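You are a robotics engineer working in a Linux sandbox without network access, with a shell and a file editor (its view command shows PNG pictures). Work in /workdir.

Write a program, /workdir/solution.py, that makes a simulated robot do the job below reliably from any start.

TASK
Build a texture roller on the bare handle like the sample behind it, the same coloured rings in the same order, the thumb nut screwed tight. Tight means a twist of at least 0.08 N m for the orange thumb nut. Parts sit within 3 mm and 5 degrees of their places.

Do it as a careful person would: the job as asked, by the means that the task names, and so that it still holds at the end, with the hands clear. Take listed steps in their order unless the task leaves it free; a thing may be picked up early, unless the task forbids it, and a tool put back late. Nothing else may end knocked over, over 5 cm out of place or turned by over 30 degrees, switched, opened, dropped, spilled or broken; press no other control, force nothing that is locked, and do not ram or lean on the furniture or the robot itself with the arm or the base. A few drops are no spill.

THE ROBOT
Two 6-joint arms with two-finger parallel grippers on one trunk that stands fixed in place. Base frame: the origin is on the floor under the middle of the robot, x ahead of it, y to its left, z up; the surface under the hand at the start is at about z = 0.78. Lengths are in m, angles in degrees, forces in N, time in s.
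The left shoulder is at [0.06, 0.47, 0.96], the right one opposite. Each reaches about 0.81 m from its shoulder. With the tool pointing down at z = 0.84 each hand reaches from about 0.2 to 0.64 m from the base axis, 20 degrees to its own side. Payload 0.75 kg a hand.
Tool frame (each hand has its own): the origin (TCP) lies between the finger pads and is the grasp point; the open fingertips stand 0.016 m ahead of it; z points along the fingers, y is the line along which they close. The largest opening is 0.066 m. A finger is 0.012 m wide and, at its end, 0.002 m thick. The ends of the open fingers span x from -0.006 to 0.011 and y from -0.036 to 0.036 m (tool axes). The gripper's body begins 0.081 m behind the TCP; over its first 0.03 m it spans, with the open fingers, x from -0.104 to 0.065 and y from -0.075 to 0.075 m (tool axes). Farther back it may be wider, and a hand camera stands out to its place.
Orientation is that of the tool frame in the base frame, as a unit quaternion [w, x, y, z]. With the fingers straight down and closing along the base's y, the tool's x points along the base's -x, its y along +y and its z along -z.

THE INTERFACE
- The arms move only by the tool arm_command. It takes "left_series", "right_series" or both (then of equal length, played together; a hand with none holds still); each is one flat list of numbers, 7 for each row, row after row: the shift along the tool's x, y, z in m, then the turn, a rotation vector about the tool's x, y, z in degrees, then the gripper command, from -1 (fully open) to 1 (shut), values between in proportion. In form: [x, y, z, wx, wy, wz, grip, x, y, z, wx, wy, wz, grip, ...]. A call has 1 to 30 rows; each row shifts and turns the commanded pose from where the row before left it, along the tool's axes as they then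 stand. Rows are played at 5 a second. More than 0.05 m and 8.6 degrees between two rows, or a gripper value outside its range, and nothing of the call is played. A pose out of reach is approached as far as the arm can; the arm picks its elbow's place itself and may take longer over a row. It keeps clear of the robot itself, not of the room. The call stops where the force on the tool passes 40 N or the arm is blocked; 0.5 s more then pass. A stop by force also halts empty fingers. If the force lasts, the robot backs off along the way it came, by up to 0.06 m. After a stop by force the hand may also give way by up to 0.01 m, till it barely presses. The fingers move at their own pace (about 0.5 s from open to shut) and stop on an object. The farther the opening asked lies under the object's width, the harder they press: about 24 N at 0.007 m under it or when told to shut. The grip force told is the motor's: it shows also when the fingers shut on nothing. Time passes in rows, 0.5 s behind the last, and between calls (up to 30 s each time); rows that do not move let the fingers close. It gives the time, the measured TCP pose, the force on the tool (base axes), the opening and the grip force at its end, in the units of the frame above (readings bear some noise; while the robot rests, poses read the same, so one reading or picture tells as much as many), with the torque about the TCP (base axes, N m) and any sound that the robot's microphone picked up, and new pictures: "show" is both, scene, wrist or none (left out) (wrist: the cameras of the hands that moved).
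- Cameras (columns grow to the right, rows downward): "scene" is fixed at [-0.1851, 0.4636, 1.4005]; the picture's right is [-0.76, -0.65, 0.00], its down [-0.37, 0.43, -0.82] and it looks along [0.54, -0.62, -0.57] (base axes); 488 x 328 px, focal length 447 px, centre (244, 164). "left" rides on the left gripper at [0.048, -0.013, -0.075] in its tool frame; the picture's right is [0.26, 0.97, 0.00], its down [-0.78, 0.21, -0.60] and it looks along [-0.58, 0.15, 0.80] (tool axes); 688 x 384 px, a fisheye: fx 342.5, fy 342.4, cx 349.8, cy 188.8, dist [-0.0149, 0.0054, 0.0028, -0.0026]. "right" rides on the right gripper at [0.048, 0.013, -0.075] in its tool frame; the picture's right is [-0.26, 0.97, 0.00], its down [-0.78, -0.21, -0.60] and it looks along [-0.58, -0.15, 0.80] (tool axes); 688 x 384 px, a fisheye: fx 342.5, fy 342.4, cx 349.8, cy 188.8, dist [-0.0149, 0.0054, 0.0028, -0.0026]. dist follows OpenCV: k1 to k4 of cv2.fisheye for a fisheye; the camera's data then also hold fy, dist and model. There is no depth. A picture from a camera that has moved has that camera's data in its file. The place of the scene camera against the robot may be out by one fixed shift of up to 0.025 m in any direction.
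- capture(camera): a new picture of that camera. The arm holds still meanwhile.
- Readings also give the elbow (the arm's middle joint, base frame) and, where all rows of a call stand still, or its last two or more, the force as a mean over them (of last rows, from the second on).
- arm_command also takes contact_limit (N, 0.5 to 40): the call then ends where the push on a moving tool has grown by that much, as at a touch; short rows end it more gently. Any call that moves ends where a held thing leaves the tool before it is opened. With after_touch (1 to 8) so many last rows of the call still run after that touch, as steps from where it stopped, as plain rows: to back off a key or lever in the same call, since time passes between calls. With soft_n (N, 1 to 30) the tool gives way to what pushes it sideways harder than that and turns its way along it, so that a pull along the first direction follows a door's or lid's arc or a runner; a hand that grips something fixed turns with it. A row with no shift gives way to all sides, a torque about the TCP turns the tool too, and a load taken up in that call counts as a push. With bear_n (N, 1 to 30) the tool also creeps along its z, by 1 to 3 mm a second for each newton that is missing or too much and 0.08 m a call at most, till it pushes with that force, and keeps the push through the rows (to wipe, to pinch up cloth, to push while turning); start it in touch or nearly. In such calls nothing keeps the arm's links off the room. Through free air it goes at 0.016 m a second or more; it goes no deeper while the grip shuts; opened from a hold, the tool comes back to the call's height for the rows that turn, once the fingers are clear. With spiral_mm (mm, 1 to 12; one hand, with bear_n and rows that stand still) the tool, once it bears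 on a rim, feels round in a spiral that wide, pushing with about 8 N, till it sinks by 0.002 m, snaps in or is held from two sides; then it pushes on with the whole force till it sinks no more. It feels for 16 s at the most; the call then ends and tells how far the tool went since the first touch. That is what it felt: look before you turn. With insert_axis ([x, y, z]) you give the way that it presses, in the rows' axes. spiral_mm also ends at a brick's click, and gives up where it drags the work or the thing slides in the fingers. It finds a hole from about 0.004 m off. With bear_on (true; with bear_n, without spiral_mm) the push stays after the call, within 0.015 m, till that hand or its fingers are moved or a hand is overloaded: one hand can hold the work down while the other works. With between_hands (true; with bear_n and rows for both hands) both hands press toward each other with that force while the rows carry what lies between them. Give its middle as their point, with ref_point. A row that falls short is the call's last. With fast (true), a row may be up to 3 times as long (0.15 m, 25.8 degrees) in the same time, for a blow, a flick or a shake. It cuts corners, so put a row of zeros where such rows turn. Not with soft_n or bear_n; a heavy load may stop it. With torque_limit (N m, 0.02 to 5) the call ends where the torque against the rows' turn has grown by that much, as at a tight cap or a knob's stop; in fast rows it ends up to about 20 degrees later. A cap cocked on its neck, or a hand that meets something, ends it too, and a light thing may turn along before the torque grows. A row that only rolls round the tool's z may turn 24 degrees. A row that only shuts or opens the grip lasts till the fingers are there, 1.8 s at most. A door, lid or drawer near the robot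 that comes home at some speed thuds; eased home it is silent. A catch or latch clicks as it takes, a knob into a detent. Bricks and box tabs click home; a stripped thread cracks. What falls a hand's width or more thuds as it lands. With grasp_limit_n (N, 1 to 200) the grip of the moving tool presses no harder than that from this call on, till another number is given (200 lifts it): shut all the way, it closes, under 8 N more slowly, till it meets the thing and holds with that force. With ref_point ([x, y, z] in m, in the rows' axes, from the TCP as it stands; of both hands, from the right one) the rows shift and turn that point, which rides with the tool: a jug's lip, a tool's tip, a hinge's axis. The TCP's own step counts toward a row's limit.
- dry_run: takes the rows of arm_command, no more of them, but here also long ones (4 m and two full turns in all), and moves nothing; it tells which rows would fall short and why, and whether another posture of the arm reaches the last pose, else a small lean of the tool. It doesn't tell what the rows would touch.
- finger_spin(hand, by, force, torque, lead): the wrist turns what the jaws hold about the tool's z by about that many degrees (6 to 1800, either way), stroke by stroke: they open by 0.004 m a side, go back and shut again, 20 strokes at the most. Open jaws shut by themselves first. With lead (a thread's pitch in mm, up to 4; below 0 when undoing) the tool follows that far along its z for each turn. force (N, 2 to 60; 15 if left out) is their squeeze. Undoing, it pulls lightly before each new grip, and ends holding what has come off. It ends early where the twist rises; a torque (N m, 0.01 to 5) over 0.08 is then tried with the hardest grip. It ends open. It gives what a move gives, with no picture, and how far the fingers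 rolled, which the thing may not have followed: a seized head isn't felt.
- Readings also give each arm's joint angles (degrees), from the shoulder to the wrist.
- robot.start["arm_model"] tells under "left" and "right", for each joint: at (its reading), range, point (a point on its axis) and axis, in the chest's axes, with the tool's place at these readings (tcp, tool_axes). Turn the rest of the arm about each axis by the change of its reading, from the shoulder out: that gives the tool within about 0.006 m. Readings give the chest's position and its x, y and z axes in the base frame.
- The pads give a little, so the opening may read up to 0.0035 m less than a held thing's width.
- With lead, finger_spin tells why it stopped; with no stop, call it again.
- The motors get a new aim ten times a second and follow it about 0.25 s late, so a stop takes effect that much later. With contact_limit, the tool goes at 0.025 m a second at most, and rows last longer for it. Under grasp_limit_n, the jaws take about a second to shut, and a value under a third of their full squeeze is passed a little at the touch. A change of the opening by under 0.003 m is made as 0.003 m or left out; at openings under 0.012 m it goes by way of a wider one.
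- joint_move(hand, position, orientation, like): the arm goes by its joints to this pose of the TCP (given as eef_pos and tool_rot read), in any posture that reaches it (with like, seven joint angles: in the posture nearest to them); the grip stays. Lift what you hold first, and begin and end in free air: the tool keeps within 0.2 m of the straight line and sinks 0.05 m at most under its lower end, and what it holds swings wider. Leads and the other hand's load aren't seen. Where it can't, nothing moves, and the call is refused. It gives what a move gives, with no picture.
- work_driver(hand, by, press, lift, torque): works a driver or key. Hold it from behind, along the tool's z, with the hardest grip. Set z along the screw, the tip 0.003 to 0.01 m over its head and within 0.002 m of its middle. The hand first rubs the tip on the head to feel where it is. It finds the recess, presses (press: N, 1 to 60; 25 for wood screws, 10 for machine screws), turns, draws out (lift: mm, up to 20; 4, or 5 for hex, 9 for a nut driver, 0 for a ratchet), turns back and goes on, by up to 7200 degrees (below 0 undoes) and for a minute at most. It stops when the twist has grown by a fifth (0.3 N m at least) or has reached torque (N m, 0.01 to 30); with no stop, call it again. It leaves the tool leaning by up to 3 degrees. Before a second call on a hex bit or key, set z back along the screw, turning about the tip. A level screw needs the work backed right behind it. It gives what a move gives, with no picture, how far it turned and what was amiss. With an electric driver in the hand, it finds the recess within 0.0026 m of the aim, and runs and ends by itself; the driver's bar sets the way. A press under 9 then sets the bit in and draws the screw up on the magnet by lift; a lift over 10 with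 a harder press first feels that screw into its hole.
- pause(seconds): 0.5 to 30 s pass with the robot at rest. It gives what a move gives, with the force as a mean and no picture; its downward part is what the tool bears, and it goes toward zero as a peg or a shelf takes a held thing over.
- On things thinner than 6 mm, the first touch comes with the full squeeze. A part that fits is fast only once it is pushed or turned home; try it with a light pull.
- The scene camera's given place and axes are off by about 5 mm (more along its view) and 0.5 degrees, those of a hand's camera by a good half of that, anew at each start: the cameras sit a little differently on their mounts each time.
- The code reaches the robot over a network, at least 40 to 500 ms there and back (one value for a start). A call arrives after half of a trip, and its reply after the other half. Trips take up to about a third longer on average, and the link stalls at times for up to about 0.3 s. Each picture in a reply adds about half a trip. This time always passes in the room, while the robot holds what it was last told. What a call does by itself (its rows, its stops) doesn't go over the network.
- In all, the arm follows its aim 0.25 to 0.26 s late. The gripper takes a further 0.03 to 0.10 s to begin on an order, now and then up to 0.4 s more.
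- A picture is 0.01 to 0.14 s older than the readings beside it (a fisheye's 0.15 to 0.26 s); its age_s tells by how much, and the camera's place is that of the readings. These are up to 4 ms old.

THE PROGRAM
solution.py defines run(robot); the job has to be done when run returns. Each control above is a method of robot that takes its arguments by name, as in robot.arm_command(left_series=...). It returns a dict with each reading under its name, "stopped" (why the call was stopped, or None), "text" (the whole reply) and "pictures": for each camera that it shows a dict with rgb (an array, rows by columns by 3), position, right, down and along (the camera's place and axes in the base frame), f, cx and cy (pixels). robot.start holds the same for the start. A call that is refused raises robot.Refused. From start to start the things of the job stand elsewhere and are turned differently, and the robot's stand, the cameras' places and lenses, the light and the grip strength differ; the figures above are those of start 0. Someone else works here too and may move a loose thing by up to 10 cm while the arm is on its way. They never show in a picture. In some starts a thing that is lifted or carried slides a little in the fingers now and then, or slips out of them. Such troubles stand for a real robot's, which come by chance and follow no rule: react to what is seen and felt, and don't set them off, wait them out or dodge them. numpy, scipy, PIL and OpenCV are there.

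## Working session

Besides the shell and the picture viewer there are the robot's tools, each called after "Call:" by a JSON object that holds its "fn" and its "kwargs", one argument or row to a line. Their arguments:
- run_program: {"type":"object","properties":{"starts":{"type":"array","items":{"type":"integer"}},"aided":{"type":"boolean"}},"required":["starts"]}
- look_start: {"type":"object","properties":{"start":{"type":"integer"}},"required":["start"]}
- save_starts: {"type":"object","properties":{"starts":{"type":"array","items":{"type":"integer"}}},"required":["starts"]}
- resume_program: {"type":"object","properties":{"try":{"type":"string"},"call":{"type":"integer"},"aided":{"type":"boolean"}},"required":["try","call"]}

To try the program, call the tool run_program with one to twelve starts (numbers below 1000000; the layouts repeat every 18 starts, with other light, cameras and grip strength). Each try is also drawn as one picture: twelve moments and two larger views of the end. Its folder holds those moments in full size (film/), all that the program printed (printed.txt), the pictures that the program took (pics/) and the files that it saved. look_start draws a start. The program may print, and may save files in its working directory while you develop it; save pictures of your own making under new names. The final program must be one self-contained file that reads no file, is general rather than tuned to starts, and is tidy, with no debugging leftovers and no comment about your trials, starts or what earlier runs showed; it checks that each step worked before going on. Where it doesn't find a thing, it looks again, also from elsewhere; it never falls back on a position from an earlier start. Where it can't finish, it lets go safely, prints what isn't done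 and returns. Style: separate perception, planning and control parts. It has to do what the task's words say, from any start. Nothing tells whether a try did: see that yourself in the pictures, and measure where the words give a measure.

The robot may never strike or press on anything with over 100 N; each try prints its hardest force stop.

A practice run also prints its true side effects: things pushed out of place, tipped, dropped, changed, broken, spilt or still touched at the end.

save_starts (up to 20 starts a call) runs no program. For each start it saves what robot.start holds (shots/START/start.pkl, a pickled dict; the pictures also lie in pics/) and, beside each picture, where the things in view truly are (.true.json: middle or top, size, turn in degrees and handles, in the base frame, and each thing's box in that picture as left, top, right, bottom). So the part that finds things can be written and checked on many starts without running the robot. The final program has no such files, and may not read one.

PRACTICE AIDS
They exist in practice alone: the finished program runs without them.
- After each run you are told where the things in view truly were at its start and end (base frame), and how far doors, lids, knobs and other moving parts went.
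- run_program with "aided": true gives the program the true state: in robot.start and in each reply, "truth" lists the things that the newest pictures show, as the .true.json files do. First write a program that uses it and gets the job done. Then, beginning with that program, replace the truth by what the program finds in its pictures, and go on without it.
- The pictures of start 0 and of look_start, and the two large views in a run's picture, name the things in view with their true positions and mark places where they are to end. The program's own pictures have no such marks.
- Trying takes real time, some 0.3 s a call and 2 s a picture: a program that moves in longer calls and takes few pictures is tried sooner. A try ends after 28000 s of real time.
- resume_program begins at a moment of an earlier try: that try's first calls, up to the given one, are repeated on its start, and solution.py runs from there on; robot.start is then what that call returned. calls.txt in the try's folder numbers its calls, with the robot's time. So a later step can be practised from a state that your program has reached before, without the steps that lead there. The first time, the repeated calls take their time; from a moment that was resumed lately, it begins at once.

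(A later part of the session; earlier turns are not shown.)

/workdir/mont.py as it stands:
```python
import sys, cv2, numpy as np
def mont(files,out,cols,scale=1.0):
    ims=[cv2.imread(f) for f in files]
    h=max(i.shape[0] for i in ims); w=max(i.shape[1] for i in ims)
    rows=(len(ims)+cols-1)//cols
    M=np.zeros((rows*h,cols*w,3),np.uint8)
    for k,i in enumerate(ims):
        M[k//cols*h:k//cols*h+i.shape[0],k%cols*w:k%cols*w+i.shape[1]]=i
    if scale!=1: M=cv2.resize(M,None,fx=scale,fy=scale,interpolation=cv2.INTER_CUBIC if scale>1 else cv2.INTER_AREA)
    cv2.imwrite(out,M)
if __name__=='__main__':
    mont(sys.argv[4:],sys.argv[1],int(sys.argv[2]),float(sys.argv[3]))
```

```bash
cd /workdir; cat > solution.py <<'E'
import numpy as np, pickle, os, time
from scipy.spatial.transform import Rotation as Rot

def q2R(q): return Rot.from_quat([q[1],q[2],q[3],q[0]]).as_matrix()
def R2q(R):
    q=Rot.from_matrix(R).as_quat(); return [q[3],q[0],q[1],q[2]]
DOWN=np.diag([-1.,1,-1])
def tool(yaw,pitch=0):
    return Rot.from_euler('z',yaw,degrees=True).as_matrix()@DOWN@Rot.from_euler('y',pitch,degrees=True).as_matrix()
def run(robot):
    print(os.getcwd(), os.listdir('.'), os.path.exists('/workdir/mont.py'))
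    print([a for a in dir(robot) if not a.startswith('__')])
    st=robot.start
    cmd={h:(np.array(st[h+'_eef_pos']),q2R(st[h+'_tool_rot'])) for h in('left','right')}
    log=[]
    def go(h,p,R,g=-1,show='none'):
        p0,R0=cmd[h]; p=np.array(p,float)
        rv=Rot.from_matrix(R0.T@R).as_rotvec()
        n=max(2,int(np.ceil(max(np.linalg.norm(p-p0)/0.03,np.degrees(np.linalg.norm(rv))/8))))
        rows=[];Rk=R0
        for k in range(n):
            rows+=list(Rk.T@(p-p0)/n)+list(np.degrees(rv)/n)+[g]
            Rk=Rk@Rot.from_rotvec(rv/n).as_matrix()
        rows+=[0]*6+[g]
        r=robot.arm_command(**{h+'_series':[float(x) for x in rows]},show=show)
        cmd[h]=(p,R)
        e=np.array(r[h+'_eef_pos'])-p
        er=Rot.from_matrix(q2R(r[h+'_tool_rot'])@R.T).as_rotvec(degrees=True)
        print(h,p,'err',np.round(e*1000,1),np.round(er,1),r['stopped'],r[h+'_force'],r[h+'_joint angles'],r['time_s'])
        return r
    def shot(h):
        r=robot.capture(camera=h); log.append(r); return r
    go('right',[0.3,-0.35,1.0],tool(20)); shot('right')
    r=go('left',[0.30,0.16,1.0],tool(0)); print(r['text']); r=shot('left'); print(r['text'],r.keys())
    go('left',[0.35,0.16,0.92],tool(0)); shot('left')
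    go('left',[0.40,0.03,0.94],tool(-30)); shot('left')
    go('left',[0.38,0.10,0.90],tool(-50,-35)); shot('left')
    go('left',[0.40,0.08,0.85],tool(-50,-35)); shot('left')
    go('left',[0.38,0.10,0.93],tool(-50,0))
    go('left',[0.30,0.03,0.92],tool(-50,0)); shot('left')
    go('left',[0.28,0.07,0.92],tool(-50,-30))
    go('left',[0.29,0.06,0.86],tool(-50,-30)); shot('left')
    go('left',[0.28,0.12,0.92],tool(0,0))
    go('left',[0.29,0.123,0.83],tool(0,0)); shot('left')
    go('left',[0.29,0.123,0.83],tool(0,0),g=1); shot('left')
    go('left',[0.29,0.123,0.83],tool(0,0),g=0); shot('left')
    go('left',[0.29,0.25,0.98],tool(0,0))
    go('right',[0.3,-0.2,0.95],tool(20)); shot('right')
    go('right',[0.266,-0.146,0.89],tool(20)); shot('right')
    go('right',[0.323,-0.193,0.89],tool(20))
    go('right',[0.335,-0.2,0.83],tool(150)); shot('right')
    go('right',[0.335,-0.2,0.89],tool(150))
    go('right',[0.418,-0.257,0.89],tool(20))
    go('right',[0.418,-0.257,0.83],tool(20)); shot('right')
    go('right',[0.349,-0.396,0.83],tool(20)); shot('right')
    pickle.dump(log,open('log.pkl','wb'))
E
```

```text
(no output)
```

Call:
{"fn": "run_program", "kwargs": {
  "starts": [0],
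  "aided": true
}}

```text
start 0: the program ran to its end; ended at 47 s after 39 calls; force stops 0; side effects: none; picture: runs/002_start0/film.png
truly, at the start (base frame, m): square core middle [0.266, -0.146, 0.822], turned -45.0 degrees; blue texture ring middle [0.368, 0.203, 0.795], turned -90.0 degrees; yellow texture ring middle [0.446, 0.123, 0.795], turned -90.0 degrees; red texture ring middle [0.29, 0.203, 0.795], turned -90.0 degrees; green texture ring middle [0.29, 0.123, 0.795], turned -90.0 degrees; black texture ring middle [0.446, 0.203, 0.795], turned -90.0 degrees; white end disc middle [0.418, -0.257, 0.799], turned -90.0 degrees; steel washer middle [0.323, -0.193, 0.798], turned -90.0 degrees; orange thumb nut middle [0.349, -0.396, 0.787], turned -26.0 degrees; bare roller handle middle [0.318, -0.053, 0.84], turned -90.0 degrees; sample roller middle [0.446, -0.049, 0.842], turned -90.0 degrees; roller board middle [0.368, -0.025, 0.79], turned -90.0 degrees; purple texture ring middle [0.368, 0.123, 0.795], turned -90.0 degrees; black marker middle [0.553, -0.298, 0.788], turned -137.0 degrees; black ink pad lid middle [0.593, -0.124, 0.794], turned -138.0 degrees; black ink pad middle [0.593, -0.124, 0.787], turned -138.0 degrees
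truly, at the end (base frame, m): square core middle [0.266, -0.146, 0.822], turned -45.0 degrees; blue texture ring middle [0.368, 0.203, 0.795], turned -90.0 degrees; yellow texture ring middle [0.446, 0.123, 0.795], turned -90.0 degrees; red texture ring middle [0.29, 0.203, 0.795], turned -90.0 degrees; green texture ring middle [0.29, 0.123, 0.795], turned -90.0 degrees; black texture ring middle [0.446, 0.203, 0.795], turned -90.0 degrees; white end disc middle [0.418, -0.257, 0.799], turned -90.0 degrees; steel washer middle [0.323, -0.193, 0.798], turned -90.0 degrees; orange thumb nut middle [0.349, -0.396, 0.787], turned -26.0 degrees; black marker middle [0.553, -0.298, 0.788], turned -137.0 degrees; purple texture ring middle [0.368, 0.123, 0.795], turned -90.0 degrees; ochre paint tube cap middle [0.613, -0.24, 0.799], turned 118.0 degrees; white paper scrap middle [0.604, -0.196, 0.78], its own corners [[0.57, -0.192, 0.78], [0.578, -0.256, 0.78], [0.633, -0.18, 0.78], [0.633, -0.153, 0.78]], 100% lying open; sample roller middle [0.446, -0.049, 0.842], turned -90.0 degrees; paint palette middle [0.675, -0.354, 0.788], turned -89.0 degrees; roller board middle [0.368, -0.025, 0.79], turned -90.0 degrees
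.1  0.9 ] err [-1.5 -2.4 -5.5] [0.5 0.7 0.3] None [6.6, -8.1, -3.1] [49.3, 14.8, 0.0, 110.9, 1.1, 20.2, -1.3] 9.7
left [0.4  0.08 0.85] err [-5.7 -1.2  0.8] [0.1 0.3 0.1] None [-6.1, 5.8, 2.8] [49.3, 23.5, 0.0, 107.5, 2.3, 14.3, -2.7] 11.1
left [0.38 0.1  0.93] err [-2.   1.9  1.2] [-0.4  0.   0.1] None [-7.3, 8.9, -2.1] [49.0, 28.0, 0.0, 74.8, 0.3, 77.1, -1.0] 13.1
left [0.3  0.03 0.92] err [-3.6  2.5  2. ] [-0.3  0.1 -0.1] None [-5.6, 11.2, -1.9] [61.5, 30.6, 0.0, 72.1, 0.2, 77.2, 11.4] 14.7
left [0.28 0.07 0.92] err [ 1.3 -0.1 -4.9] [0.3 0.2 0.3] None [5.0, -9.4, -1.5] [64.2, 9.1, 0.0, 112.8, -14.3, 30.2, 25.0] 16.5
left [0.29 0.06 0.86] err [ 0.  -4.   7.1] [-0.8 -0.5 -0.1] None [0.4, -1.6, 3.1] [63.8, 16.6, 0.0, 113.1, -19.3, 21.1, 29.9] 17.9
left [0.28 0.12 0.92] err [-2.5  0.9 -4.1] [ 0.5  0.5 -0.5] None [-2.2, 4.2, -4.6] [58.0, 15.4, 0.0, 97.6, 0.2, 67.5, 57.3] 20.5
left [0.29  0.123 0.83 ] err [-1.4 -5.6  6.7] [-0.8 -0.3  0.1] None [1.0, -2.3, 3.4] [57.0, 23.4, 0.0, 102.4, 0.3, 53.4, 56.8] 22.1
left [0.29  0.123 0.83 ] err [-1.7 -4.8  5.6] [-0.7 -0.3  0.1] None [-1.4, 0.8, 2.6] [57.0, 23.5, 0.0, 102.5, 0.3, 53.3, 56.8] 23.9
left [0.29  0.123 0.83 ] err [-1.8 -4.6  5.4] [-0.7 -0.2  0.1] None [-1.0, 0.5, 2.0] [56.9, 23.5, 0.0, 102.5, 0.3, 53.3, 56.8] 25.4
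left [0.29 0.25 0.98] err [-0.3 -4.3 -2.7] [-0.1  0.3  0.1] None [4.4, -4.9, -1.3] [44.1, -4.7, 0.0, 111.6, 0.4, 73.4, 44.0] 27.8
right [ 0.3  -0.2   0.95] err [-3.5 -4.6  2.3] [-0.2  0.2  0. ] None [-4.1, -5.6, -0.8] [48.3, 3.0, 0.0, 107.3, 0.1, 70.0, 28.1] 29.8
right [ 0.266 -0.146  0.89 ] err [ 1.  -1.8  1.2] [ 0.  -0.1  0.1] None [-1.1, -1.3, 2.3] [57.3, 12.4, 0.0, 107.5, 0.0, 60.1, 37.2] 31.4
right [ 0.323 -0.193  0.89 ] err [-0.1 -0.4  0. ] [-0.   0.1 -0.1] None [2.8, 1.8, -0.8] [46.4, 12.4, 0.0, 107.7, 0.1, 60.1, 26.4] 33.0
right [ 0.335 -0.2    0.83 ] err [0.7 2.  4.4] [-0.  -0.1 -0. ] None [-0.7, -0.4, 3.3] [44.7, 19.2, 0.0, 110.1, -0.1, 50.7, -105.3] 37.2
right [ 0.335 -0.2    0.89 ] err [-1.4 -0.9 -7.1] [-1.   0.8 -0. ] None [0.2, 0.2, -5.3] [44.6, 14.1, 0.0, 106.8, -0.1, 60.5, -105.4] 38.8
right [ 0.418 -0.257  0.89 ] err [-2.2 -0.5  2.5] [-0.   0.2  0.2] None [-7.6, -3.9, -0.1] [30.8, 17.6, 0.0, 99.2, 0.0, 63.4, 10.5] 43.0
right [ 0.418 -0.257  0.83 ] err [2.  1.6 6. ] [ 0.3 -0.3  0.1] None [1.7, 1.0, 3.2] [30.8, 23.5, 0.0, 102.2, 0.1, 53.9, 10.6] 44.4
right [ 0.349 -0.396  0.83 ] err [ 0.   1.4 -2. ] [ 0.1  0.7 -0.2] None [7.9, 1.3, -3.9] [14.5, 7.7, 0.0, 130.0, 0.4, 43.0, -5.7] 46.5
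```

```bash
cd /workdir; ls runs/002_start0 runs/002_start0/pics; cut -c1-600 runs/002_start0/printed.txt | head -70; head -20 runs/002_start0/calls.txt | cut -c1-200
```

```text
runs/002_start0:
calls.txt
film
film.png
log.pkl
pics
printed.txt
solution.py

runs/002_start0/pics:
000_left.json
000_left.png
000_right.json
000_right.png
000_scene.json
000_scene.png
002_right.json
002_right.png
004_left.json
004_left.png
007_left.json
007_left.png
009_left.json
009_left.png
011_left.json
011_left.png
014_left.json
014_left.png
017_left.json
017_left.png
021_left.json
021_left.png
025_left.json
025_left.png
027_left.json
027_left.png
029_left.json
029_left.png
033_right.json
033_right.png
035_right.json
035_right.png
039_right.json
039_right.png
045_right.json
045_right.png
047_right.json
047_right.png
/workdir/runs/002_start0 ['.link', 'solution.py', 'printed.txt', 'pics'] True
['Refused', '_answer', '_n', 'start']
right [ 0.3  -0.35  1.  ] err [-0.9  1.8 -1.2] [-0.   0.1 -0.1] None [6.0, 3.6, 1.8] [27.0, -15.7, 0.0, 118.5, 0.1, 77.4, 6.9] 1.8
left [0.3  0.16 1.  ] err [-1.9  0.3 -2.6] [0.3 0.5 0. ] None [7.6, -8.8, 3.5] [52.3, 7.3, 0.0, 92.8, 0.2, 80.4, 52.2] 3.8
time_s: 3.8
left_eef_pos: [0.2981, 0.1603, 0.9974]
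left_tool_rot: [-0.004, 0.0, 1.0, 0.003]
left_force: [7.6, -8.8, 3.5]
left_moment: [0.18, 0.11, 0.01]
left_grip_width: 0.0659
left_finger_force: 0.0
left_joint angles: [52.3, 7.3, 0.0, 92.8, 0.2, 80.4, 52.2]
left_elbow: [0.119, 0.393, 1.25]
right_eef_pos: [0.2989, -0.3488, 0.9987]
right_tool_rot: [-0.002, -0.174, 0.985, 0.001]
right_force: [6.0, 3.7, 0.5]
right_moment: [-0.04, -0.03, -0.01]
right_grip_width: 0.0659
right_finger_force: 0.0
right_joint angles: [26.7, -15.7, 0.0, 118.5, 0.2, 77.4, 6.7]
right_elbow: [0.0391, -0.4809, 1.2649]
left joints allow a turn about the tool's z of: [220.0, -120.0]
chest position: [-0.0, -0.0, 0.9601]
chest axes: [[1.0, 0.0, 0.0], [0.0, 1.0, 0.0], [0.0, 0.0, 1.0]]
taken dict_keys(['stopped', 'text', 'taken', 'truth', 'pictures'])
left [0.35 0.16 0.92] err [1.1 1.3 7.1] [-0.7 -0.3  0. ] None [0.7, -1.0, 3.6] [46.6, 16.1, 0.0, 94.3, 0.3, 68.8, 46.5] 5.5
left [0.4  0.03 0.94] err [-1.1  0.5  2.7] [-0.1  0.1  0.3] None [-11.7, 15.1, -3.9] [52.3, 45.5, 0.0, 41.7, 0.3, 92.9, 22.6] 7.5
left [0.38 0.1  0.9 ] err [-1.5 -2.4 -5.5] [0.5 0.7 0.3] None [6.6, -8.1, -3.1] [49.3, 14.8, 0.0, 110.9, 1.1, 20.2, -1.3] 9.7
left [0.4  0.08 0.85] err [-5.7 -1.2  0.8] [0.1 0.3 0.1] None [-6.1, 5.8, 2.8] [49.3, 23.5, 0.0, 107.5, 2.3, 14.3, -2.7] 11.1
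left [0.38 0.1  0.93] err [-2.   1.9  1.2] [-0.4  0.   0.1] None [-7.3, 8.9, -2.1] [49.0, 28.0, 0.0, 74.8, 0.3, 77.1, -1.0] 13.1
left [0.3  0.03 0.92] err [-3.6  2.5  2. ] [-0.3  0.1 -0.1] None [-5.6, 11.2, -1.9] [61.5, 30.6, 0.0, 72.1, 0.2, 77.2, 11.4] 14.7
left [0.28 0.07 0.92] err [ 1.3 -0.1 -4.9] [0.3 0.2 0.3] None [5.0, -9.4, -1.5] [64.2, 9.1, 0.0, 112.8, -14.3, 30.2, 25.0] 16.5
left [0.29 0.06 0.86] err [ 0.  -4.   7.1] [-0.8 -0.5 -0.1] None [0.4, -1.6, 3.1] [63.8, 16.6, 0.0, 113.1, -19.3, 21.1, 29.9] 17.9
left [0.28 0.12 0.92] err [-2.5  0.9 -4.1] [ 0.5  0.5 -0.5] None [-2.2, 4.2, -4.6] [58.0, 15.4, 0.0, 97.6, 0.2, 67.5, 57.3] 20.5
left [0.29  0.123 0.83 ] err [-1.4 -5.6  6.7] [-0.8 -0.3  0.1] None [1.0, -2.3, 3.4] [57.0, 23.4, 0.0, 102.4, 0.3, 53.4, 56.8] 22.1
left [0.29  0.123 0.83 ] err [-1.7 -4.8  5.6] [-0.7 -0.3  0.1] None [-1.4, 0.8, 2.6] [57.0, 23.5, 0.0, 102.5, 0.3, 53.3, 56.8] 23.9
left [0.29  0.123 0.83 ] err [-1.8 -4.6  5.4] [-0.7 -0.2  0.1] None [-1.0, 0.5, 2.0] [56.9, 23.5, 0.0, 102.5, 0.3, 53.3, 56.8] 25.4
left [0.29 0.25 0.98] err [-0.3 -4.3 -2.7] [-0.1  0.3  0.1] None [4.4, -4.9, -1.3] [44.1, -4.7, 0.0, 111.6, 0.4, 73.4, 44.0] 27.8
right [ 0.3  -0.2   0.95] err [-3.5 -4.6  2.3] [-0.2  0.2  0. ] None [-4.1, -5.6, -0.8] [48.3, 3.0, 0.0, 107.3, 0.1, 70.0, 28.1] 29.8
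right [ 0.266 -0.146  0.89 ] err [ 1.  -1.8  1.2] [ 0.  -0.1  0.1] None [-1.1, -1.3, 2.3] [57.3, 12.4, 0.0, 107.5, 0.0, 60.1, 37.2] 31.4
right [ 0.323 -0.193  0.89 ] err [-0.1 -0.4  0. ] [-0.   0.1 -0.1] None [2.8, 1.8, -0.8] [46.4, 12.4, 0.0, 107.7, 0.1, 60.1, 26.4] 33.0
right [ 0.335 -0.2    0.83 ] err [0.7 2.  4.4] [-0.  -0.1 -0. ] None [-0.7, -0.4, 3.3] [44.7, 19.2, 0.0, 110.1, -0.1, 50.7, -105.3] 37.2
right [ 0.335 -0.2    0.89 ] err [-1.4 -0.9 -7.1] [-1.   0.8 -0. ] None [0.2, 0.2, -5.3] [44.6, 14.1, 0.0, 106.8, -0.1, 60.5, -105.4] 38.8
right [ 0.418 -0.257  0.89 ] err [-2.2 -0.5  2.5] [-0.   0.2  0.2] None [-7.6, -3.9, -0.1] [30.8, 17.6, 0.0, 99.2, 0.0, 63.4, 10.5] 43.0
right [ 0.418 -0.257  0.83 ] err [2.  1.6 6. ] [ 0.3 -0.3  0.1] None [1.7, 1.0, 3.2] [30.8, 23.5, 0.0, 102.2, 0.1, 53.9, 10.6] 44.4
right [ 0.349 -0.396  0.83 ] err [ 0.   1.4 -2. ] [ 0.1  0.7 -0.2] None [7.9, 1.3, -3.9] [14.5, 7.7, 0.0, 130.0, 0.4, 43.0, -5.7] 46.5
1 1.8 s arm_command
2 1.9 s capture
3 3.8 s arm_command
4 3.9 s capture
5 5.5 s arm_command
6 5.7 s capture
7 7.5 s arm_command
8 7.6 s capture
9 9.7 s arm_command
10 9.8 s capture
11 11.1 s arm_command
12 11.2 s capture
13 13.1 s arm_command
14 14.7 s arm_command
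15 14.8 s capture
16 16.5 s arm_command
17 17.9 s arm_command
18 18.0 s capture
19 20.5 s arm_command
20 22.1 s arm_command
```

```bash
cd /workdir; P=runs/002_start0/pics; python3 mont.py v/a.png 2 1.4 $P/002_right.png $P/004_left.png $P/007_left.png $P/009_left.png $P/011_left.png $P/014_left.png $P/017_left.png $P/021_left.png;  python3 mont.py v/b.png 2 1.4 $P/025_left.png $P/027_left.png $P/029_left.png $P/033_right.png $P/035_right.png $P/039_right.png $P/045_right.png $P/047_right.png
```

```text
(no output)
```

View /workdir/v/a.png

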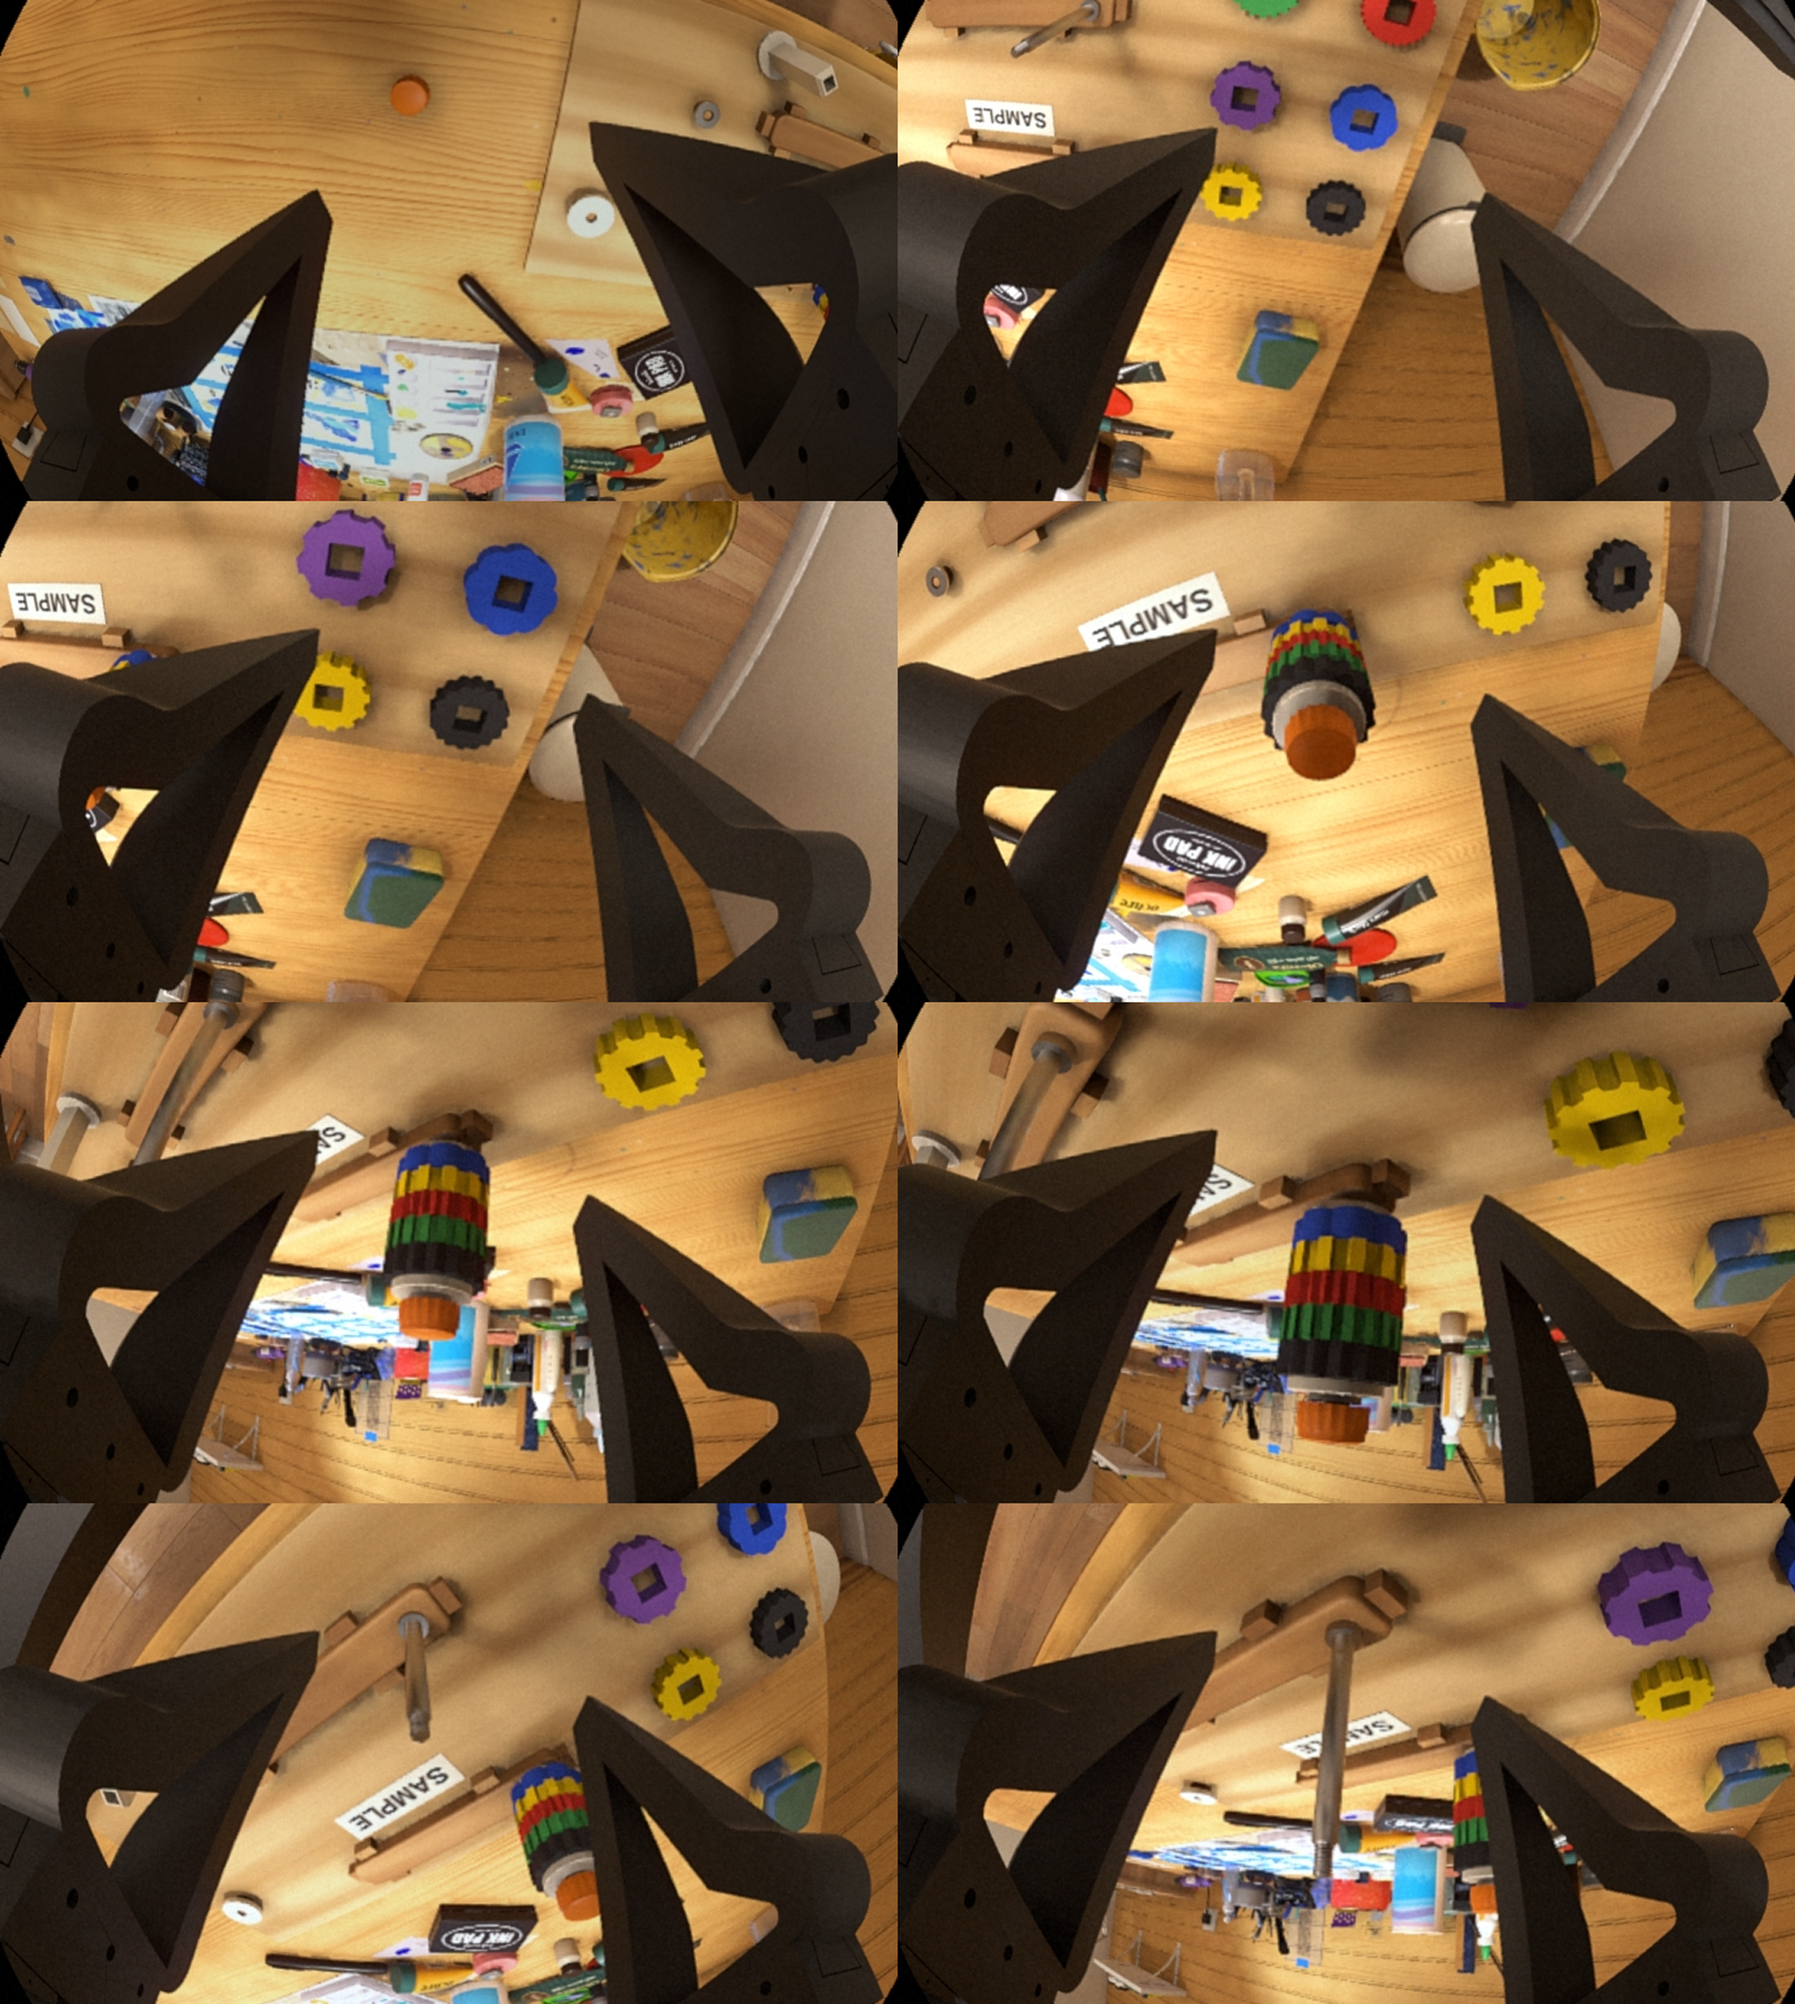

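View /workdir/v/b.png

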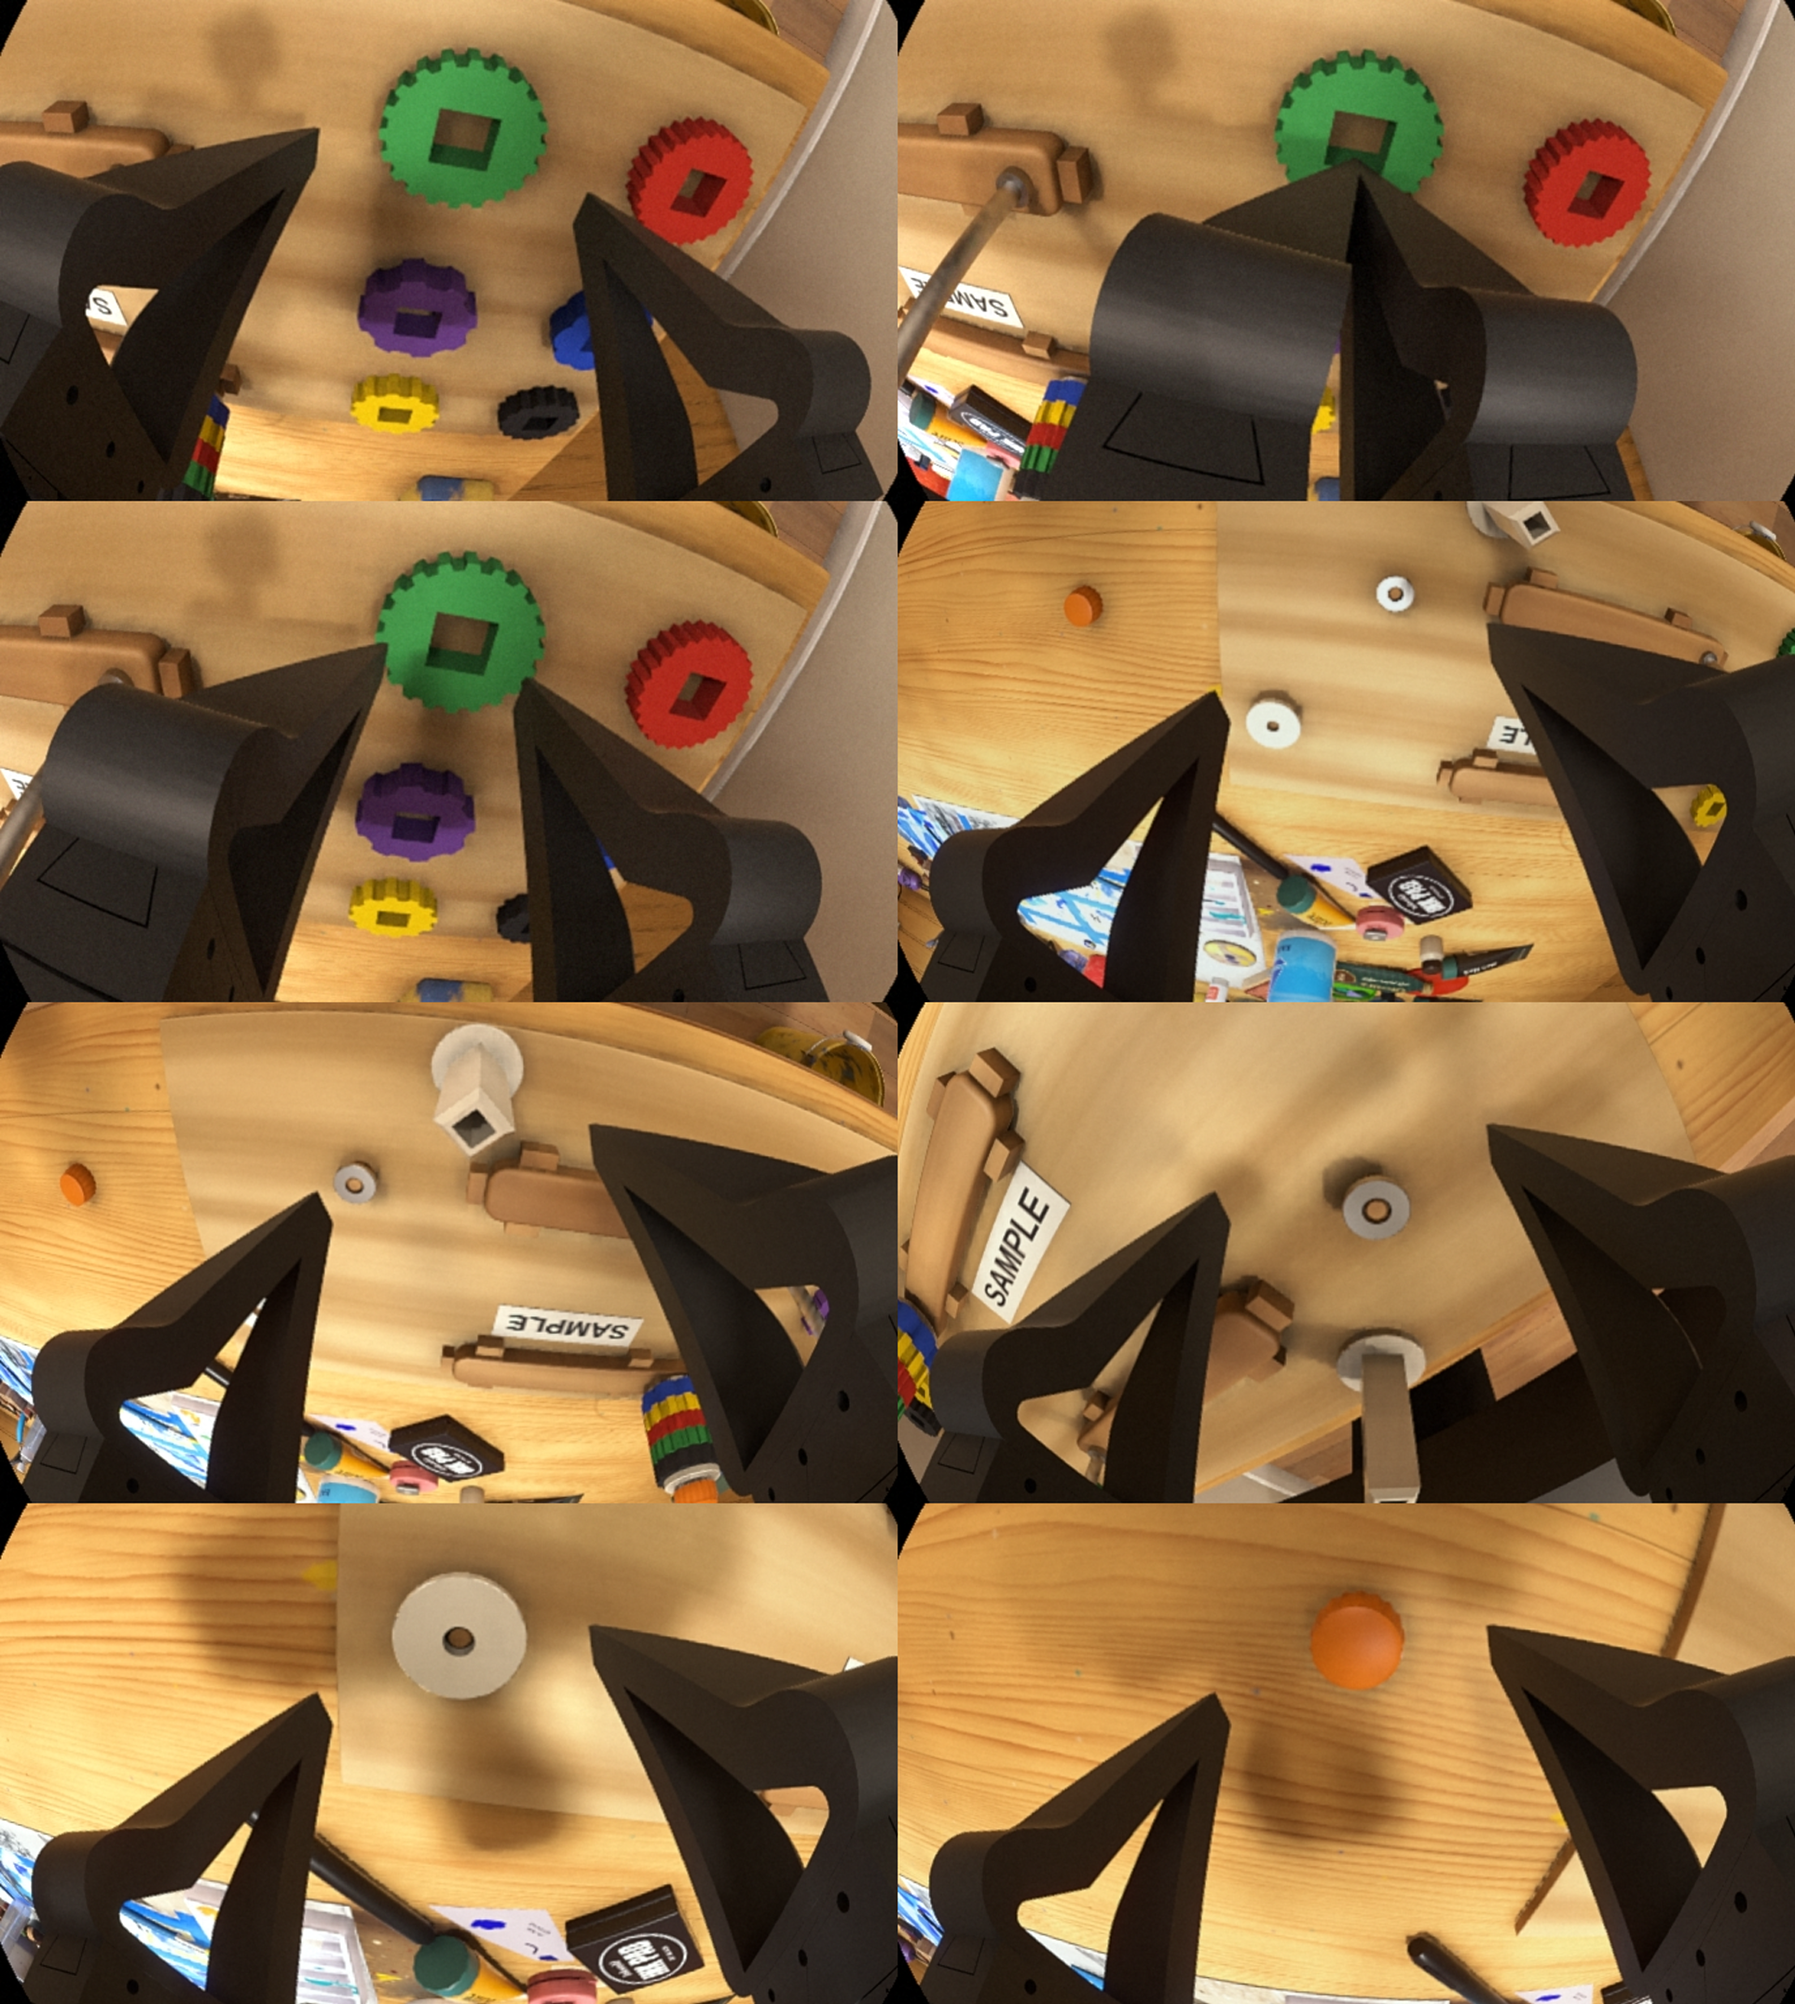

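```bash
cd /workdir; cat > crop.py <<'E'
import sys,cv2,numpy as np
# usage: out size cols  file:cx:cy:r ...
out=sys.argv[1]; S=int(sys.argv[2]); cols=int(sys.argv[3]); T=[]
for a in sys.argv[4:]:
    f,cx,cy,r=a.split(':'); cx,cy,r=float(cx),float(cy),float(r)
    im=cv2.imread(f); k=S/(2*r)
    M=np.array([[k,0,S/2-k*cx],[0,k,S/2-k*cy]])
    T.append(cv2.warpAffine(im,M,(S,S),flags=cv2.INTER_CUBIC))
while len(T)%cols: T.append(T[0]*0)
cv2.imwrite(out,np.vstack([np.hstack(T[i:i+cols]) for i in range(0,len(T),cols)]))
E
P=runs/002_start0/pics; python3 crop.py v/a.png 500 3 $P/014_left.png:340:290:60 $P/014_left.png:360:150:50 $P/021_left.png:330:255:40 $P/021_left.png:345:100:50 $P/017_left.png:320:130:60 $P/035_right.png:365:70:60 $P/039_right.png:365:155:45 $P/045_right.png:352:100:60 $P/047_right.png:352:105:50
```

```text
(no output)
```

View /workdir/v/a.png

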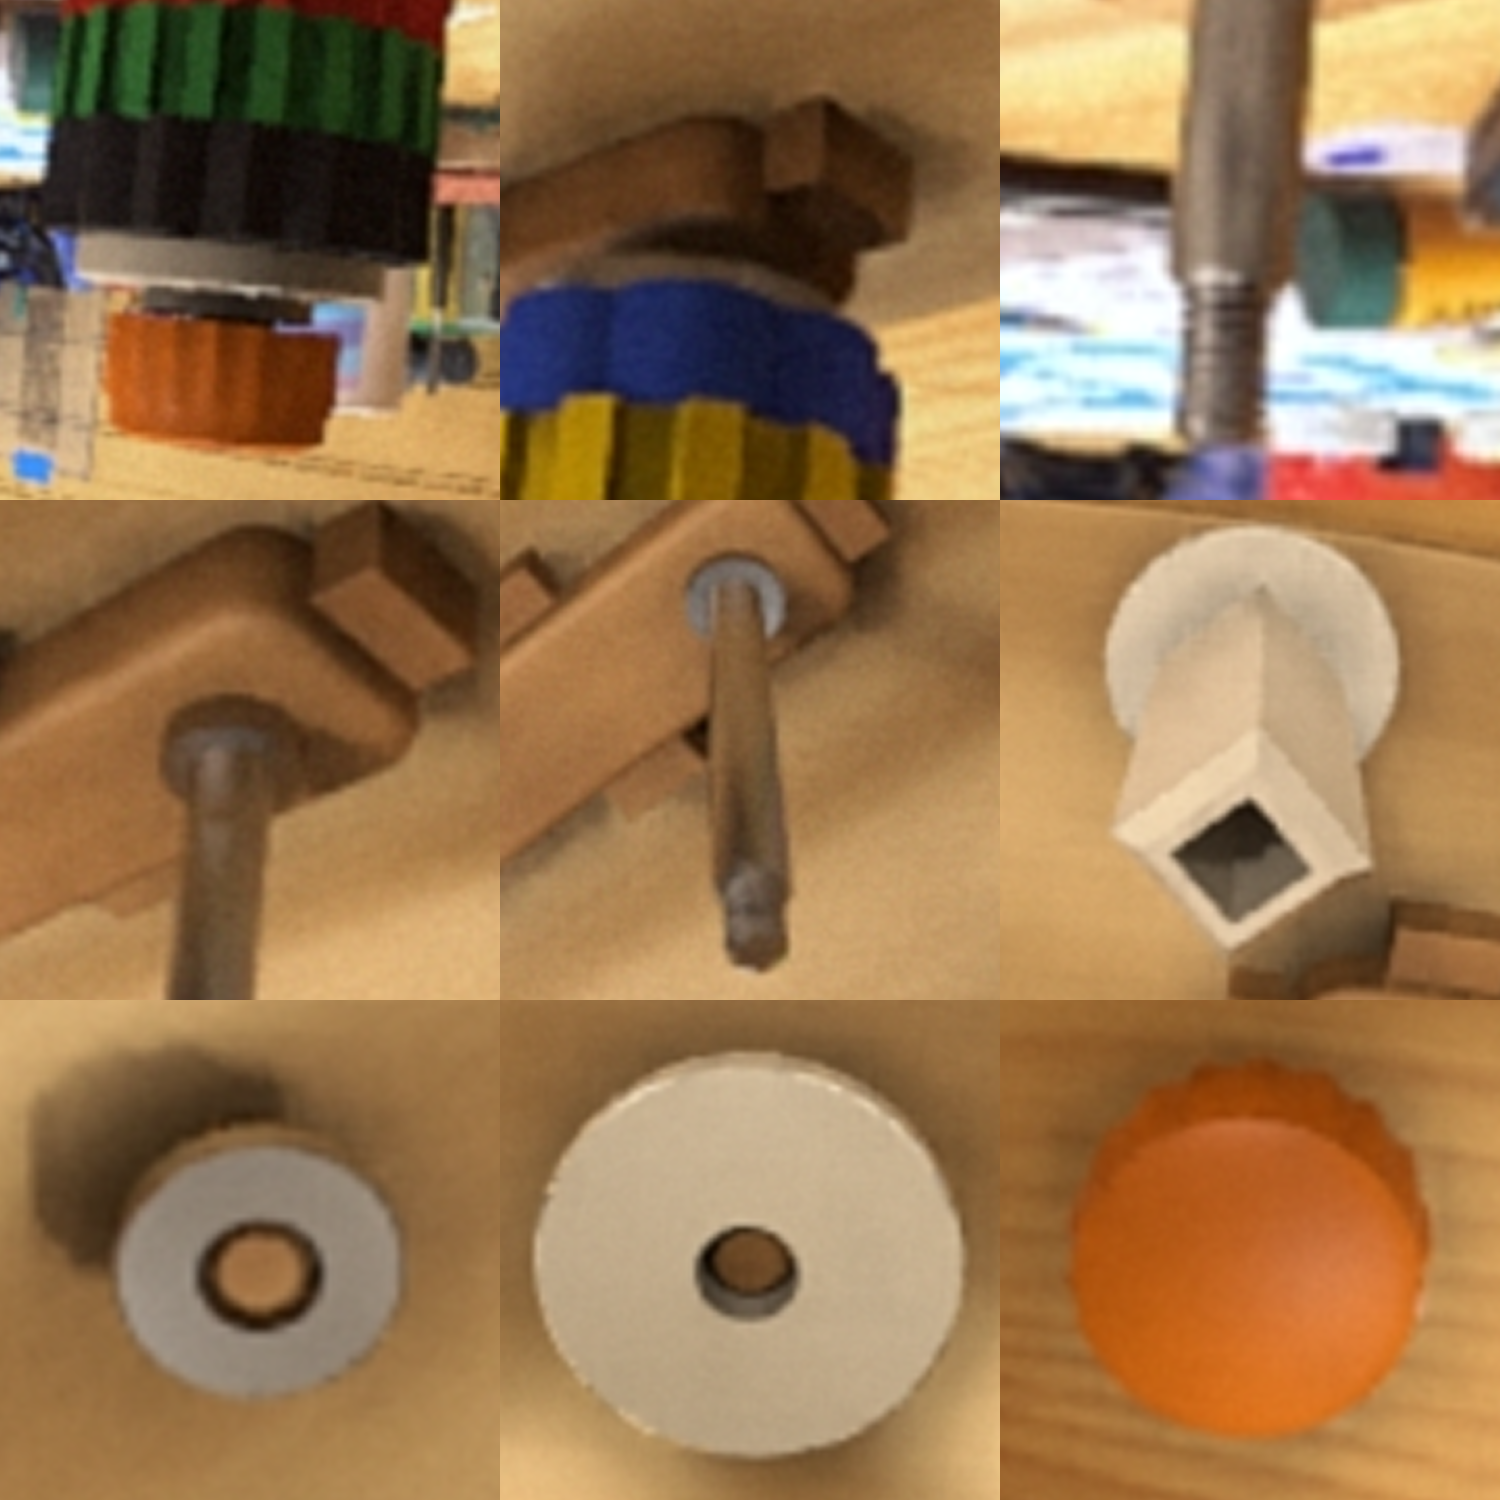

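```bash
cd /workdir; cat > exlib.py <<'E'
import numpy as np, pickle, os, time
from scipy.spatial.transform import Rotation as Rot
def q2R(q): return Rot.from_quat([q[1],q[2],q[3],q[0]]).as_matrix()
def R2q(R):
    q=Rot.from_matrix(R).as_quat(); return [q[3],q[0],q[1],q[2]]
DOWN=np.diag([-1.,1,-1])
def tool(yaw,pitch=0,roll=0):
    return Rot.from_euler('z',yaw,degrees=True).as_matrix()@DOWN@Rot.from_euler('y',pitch,degrees=True).as_matrix()@Rot.from_euler('x',roll,degrees=True).as_matrix()
class Ex:
    def __init__(s,robot):
        s.robot=robot; st=s.last=robot.start
        s.cmd={h:(np.array(st[h+'_eef_pos']),q2R(st[h+'_tool_rot'])) for h in('left','right')}
        s.log=[]; s.g={'left':-1,'right':-1}
        s.truth={t['name']:t for t in st.get('truth',[])}
    def rec(s,h,r,tag=''):
        d={k:v for k,v in r.items() if k!='text'}; d['hand']=h; d['cmd']=s.cmd[h]; d['tag']=tag; d['g']=s.g[h]
        s.log.append(d); return d
    def go(s,h,p,R,g=None,show='none',still=1,tag='',step=0.03,minrows=1,**kw):
        if g is not None: s.g[h]=g
        g=s.g[h]
        p0,R0=s.cmd[h]; p=np.array(p,float)
        rv=Rot.from_matrix(R0.T@R).as_rotvec()
        n=max(minrows,int(np.ceil(max(np.linalg.norm(p-p0)/step,np.degrees(np.linalg.norm(rv))/8))))
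        rows=[];Rk=R0
        for k in range(n):
            rows+=list(Rk.T@(p-p0)/n)+list(np.degrees(rv)/n)+[g]
            Rk=Rk@Rot.from_rotvec(rv/n).as_matrix()
        rows+=([0]*6+[g])*still
        r=s.robot.arm_command(**{h+'_series':[float(x) for x in rows]},show=show,**kw)
        s.cmd[h]=(p,R); s.last=r
        e=np.array(r[h+'_eef_pos'])-p
        er=Rot.from_matrix(q2R(r[h+'_tool_rot'])@R.T).as_rotvec(degrees=True)
        print(tag,h,p.round(4),'err',np.round(e*1000,1),np.round(er,1),r['stopped'],r[h+'_force'],r[h+'_joint angles'],r[h+'_grip_width'],r['time_s'])
        s.rec(h,r,tag)
        return r
    def shot(s,h,cam=None):
        r=s.robot.capture(camera=cam or h); s.log[-1]['pic']=r['pictures'][cam or h]; s.log[-1]['truth']=r.get('truth'); return r
    def save(s):
        pickle.dump(dict(start=s.robot.start,log=s.log),open('log.pkl','wb'))
E
cat > solution.py <<'E'
import sys; sys.path.insert(0,'/workdir')
from exlib import *
def run(robot):
    x=Ex(robot); go,shot=x.go,x.shot
    B=np.array(x.truth['roller board']['centre']); B[2]=0
    def view(h,p,yaw,pitch=0,roll=0,g=None,tag='view'):
        go(h,B+p,tool(yaw,pitch,roll),g=g,still=2,tag=tag); shot(h)
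    go('right',[0.3,-0.4,1.0],tool(20))
    for g in (-1,-0.5,0,0.5,1,-1):
        view('left',[-0.04,0.17,0.96],0,g=g,tag='fing')
    for (dx,dy) in [(-0.078,0.148),(-0.078,0.228),(0,0.228),(0.078,0.228),(0.078,0.148),(0,0.148)]:
        view('left',[dx,dy,0.835],0)
    view('left',[-0.04,0.19,0.88],40)
    view('left',[-0.0,0.19,0.88],-60)
    view('left',[-0.0,0.19,0.92],-100,10)
    view('left',[-0.05,0.15,0.95],-40,15,10)
    view('left',[-0.05,0.15,1.05],-20,15)
    view('left',[-0.07,0.10,0.93],-50,-10)
    for yaw in (-130,-90,-50,-10,30,70):
        view('left',[-0.05,0.04,0.92],yaw)
    view('left',[-0.05,0.04,0.98],0)
    view('left',[-0.08,0.0,0.94],-20,10)
    view('left',[0.02,0.06,0.94],-20,0)
    go('left',B+[-0.05,0.04,0.93],tool(-20))
    # friction test
    p=B+[-0.05,0.04,0.93]; R=tool(-20)
    for ax in range(3):
        for d in [2]*5+[-2]*10+[2]*5:
            p=p+np.eye(3)[ax]*d/1000
            go('left',p,R,still=1,tag='step'); shot('left')
    for k in range(4):
        r=robot.pause(seconds=2); x.rec('left',r,'pause'); print(r['left_eef_pos'],r['left_force'])
    go('left',[0.3,0.3,1.0],tool(0))
    for g in (-1,-0.5,0,0.5,1,-1):
        view('right',[-0.06,-0.17,0.96],20,g=g,tag='fing')
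    for yaw in (130,90,50,10,-30,-70):
        view('right',[-0.05,0.02,0.92],yaw)
    view('right',[-0.05,-0.05,0.96],30,0)
    view('right',[-0.05,-0.1,1.02],30,10)
    view('right',[-0.102,-0.121,0.89],20)
    view('right',[-0.102,-0.121,0.89],80)
    view('right',[-0.102,-0.14,0.89],60,-25)
    view('right',[-0.045,-0.2,0.89],60,-25)
    view('right',[-0.045,-0.2,0.82],60,-35)
    view('right',[0.03,-0.25,0.82],30,-35)
    view('right',[0.03,-0.15,0.87],60,0)
    view('right',[0.0,-0.1,0.89],20,0)
    view('right',[0.0,-0.25,0.95],0,0)
    x.save()
E
```

```text
(no output)
```

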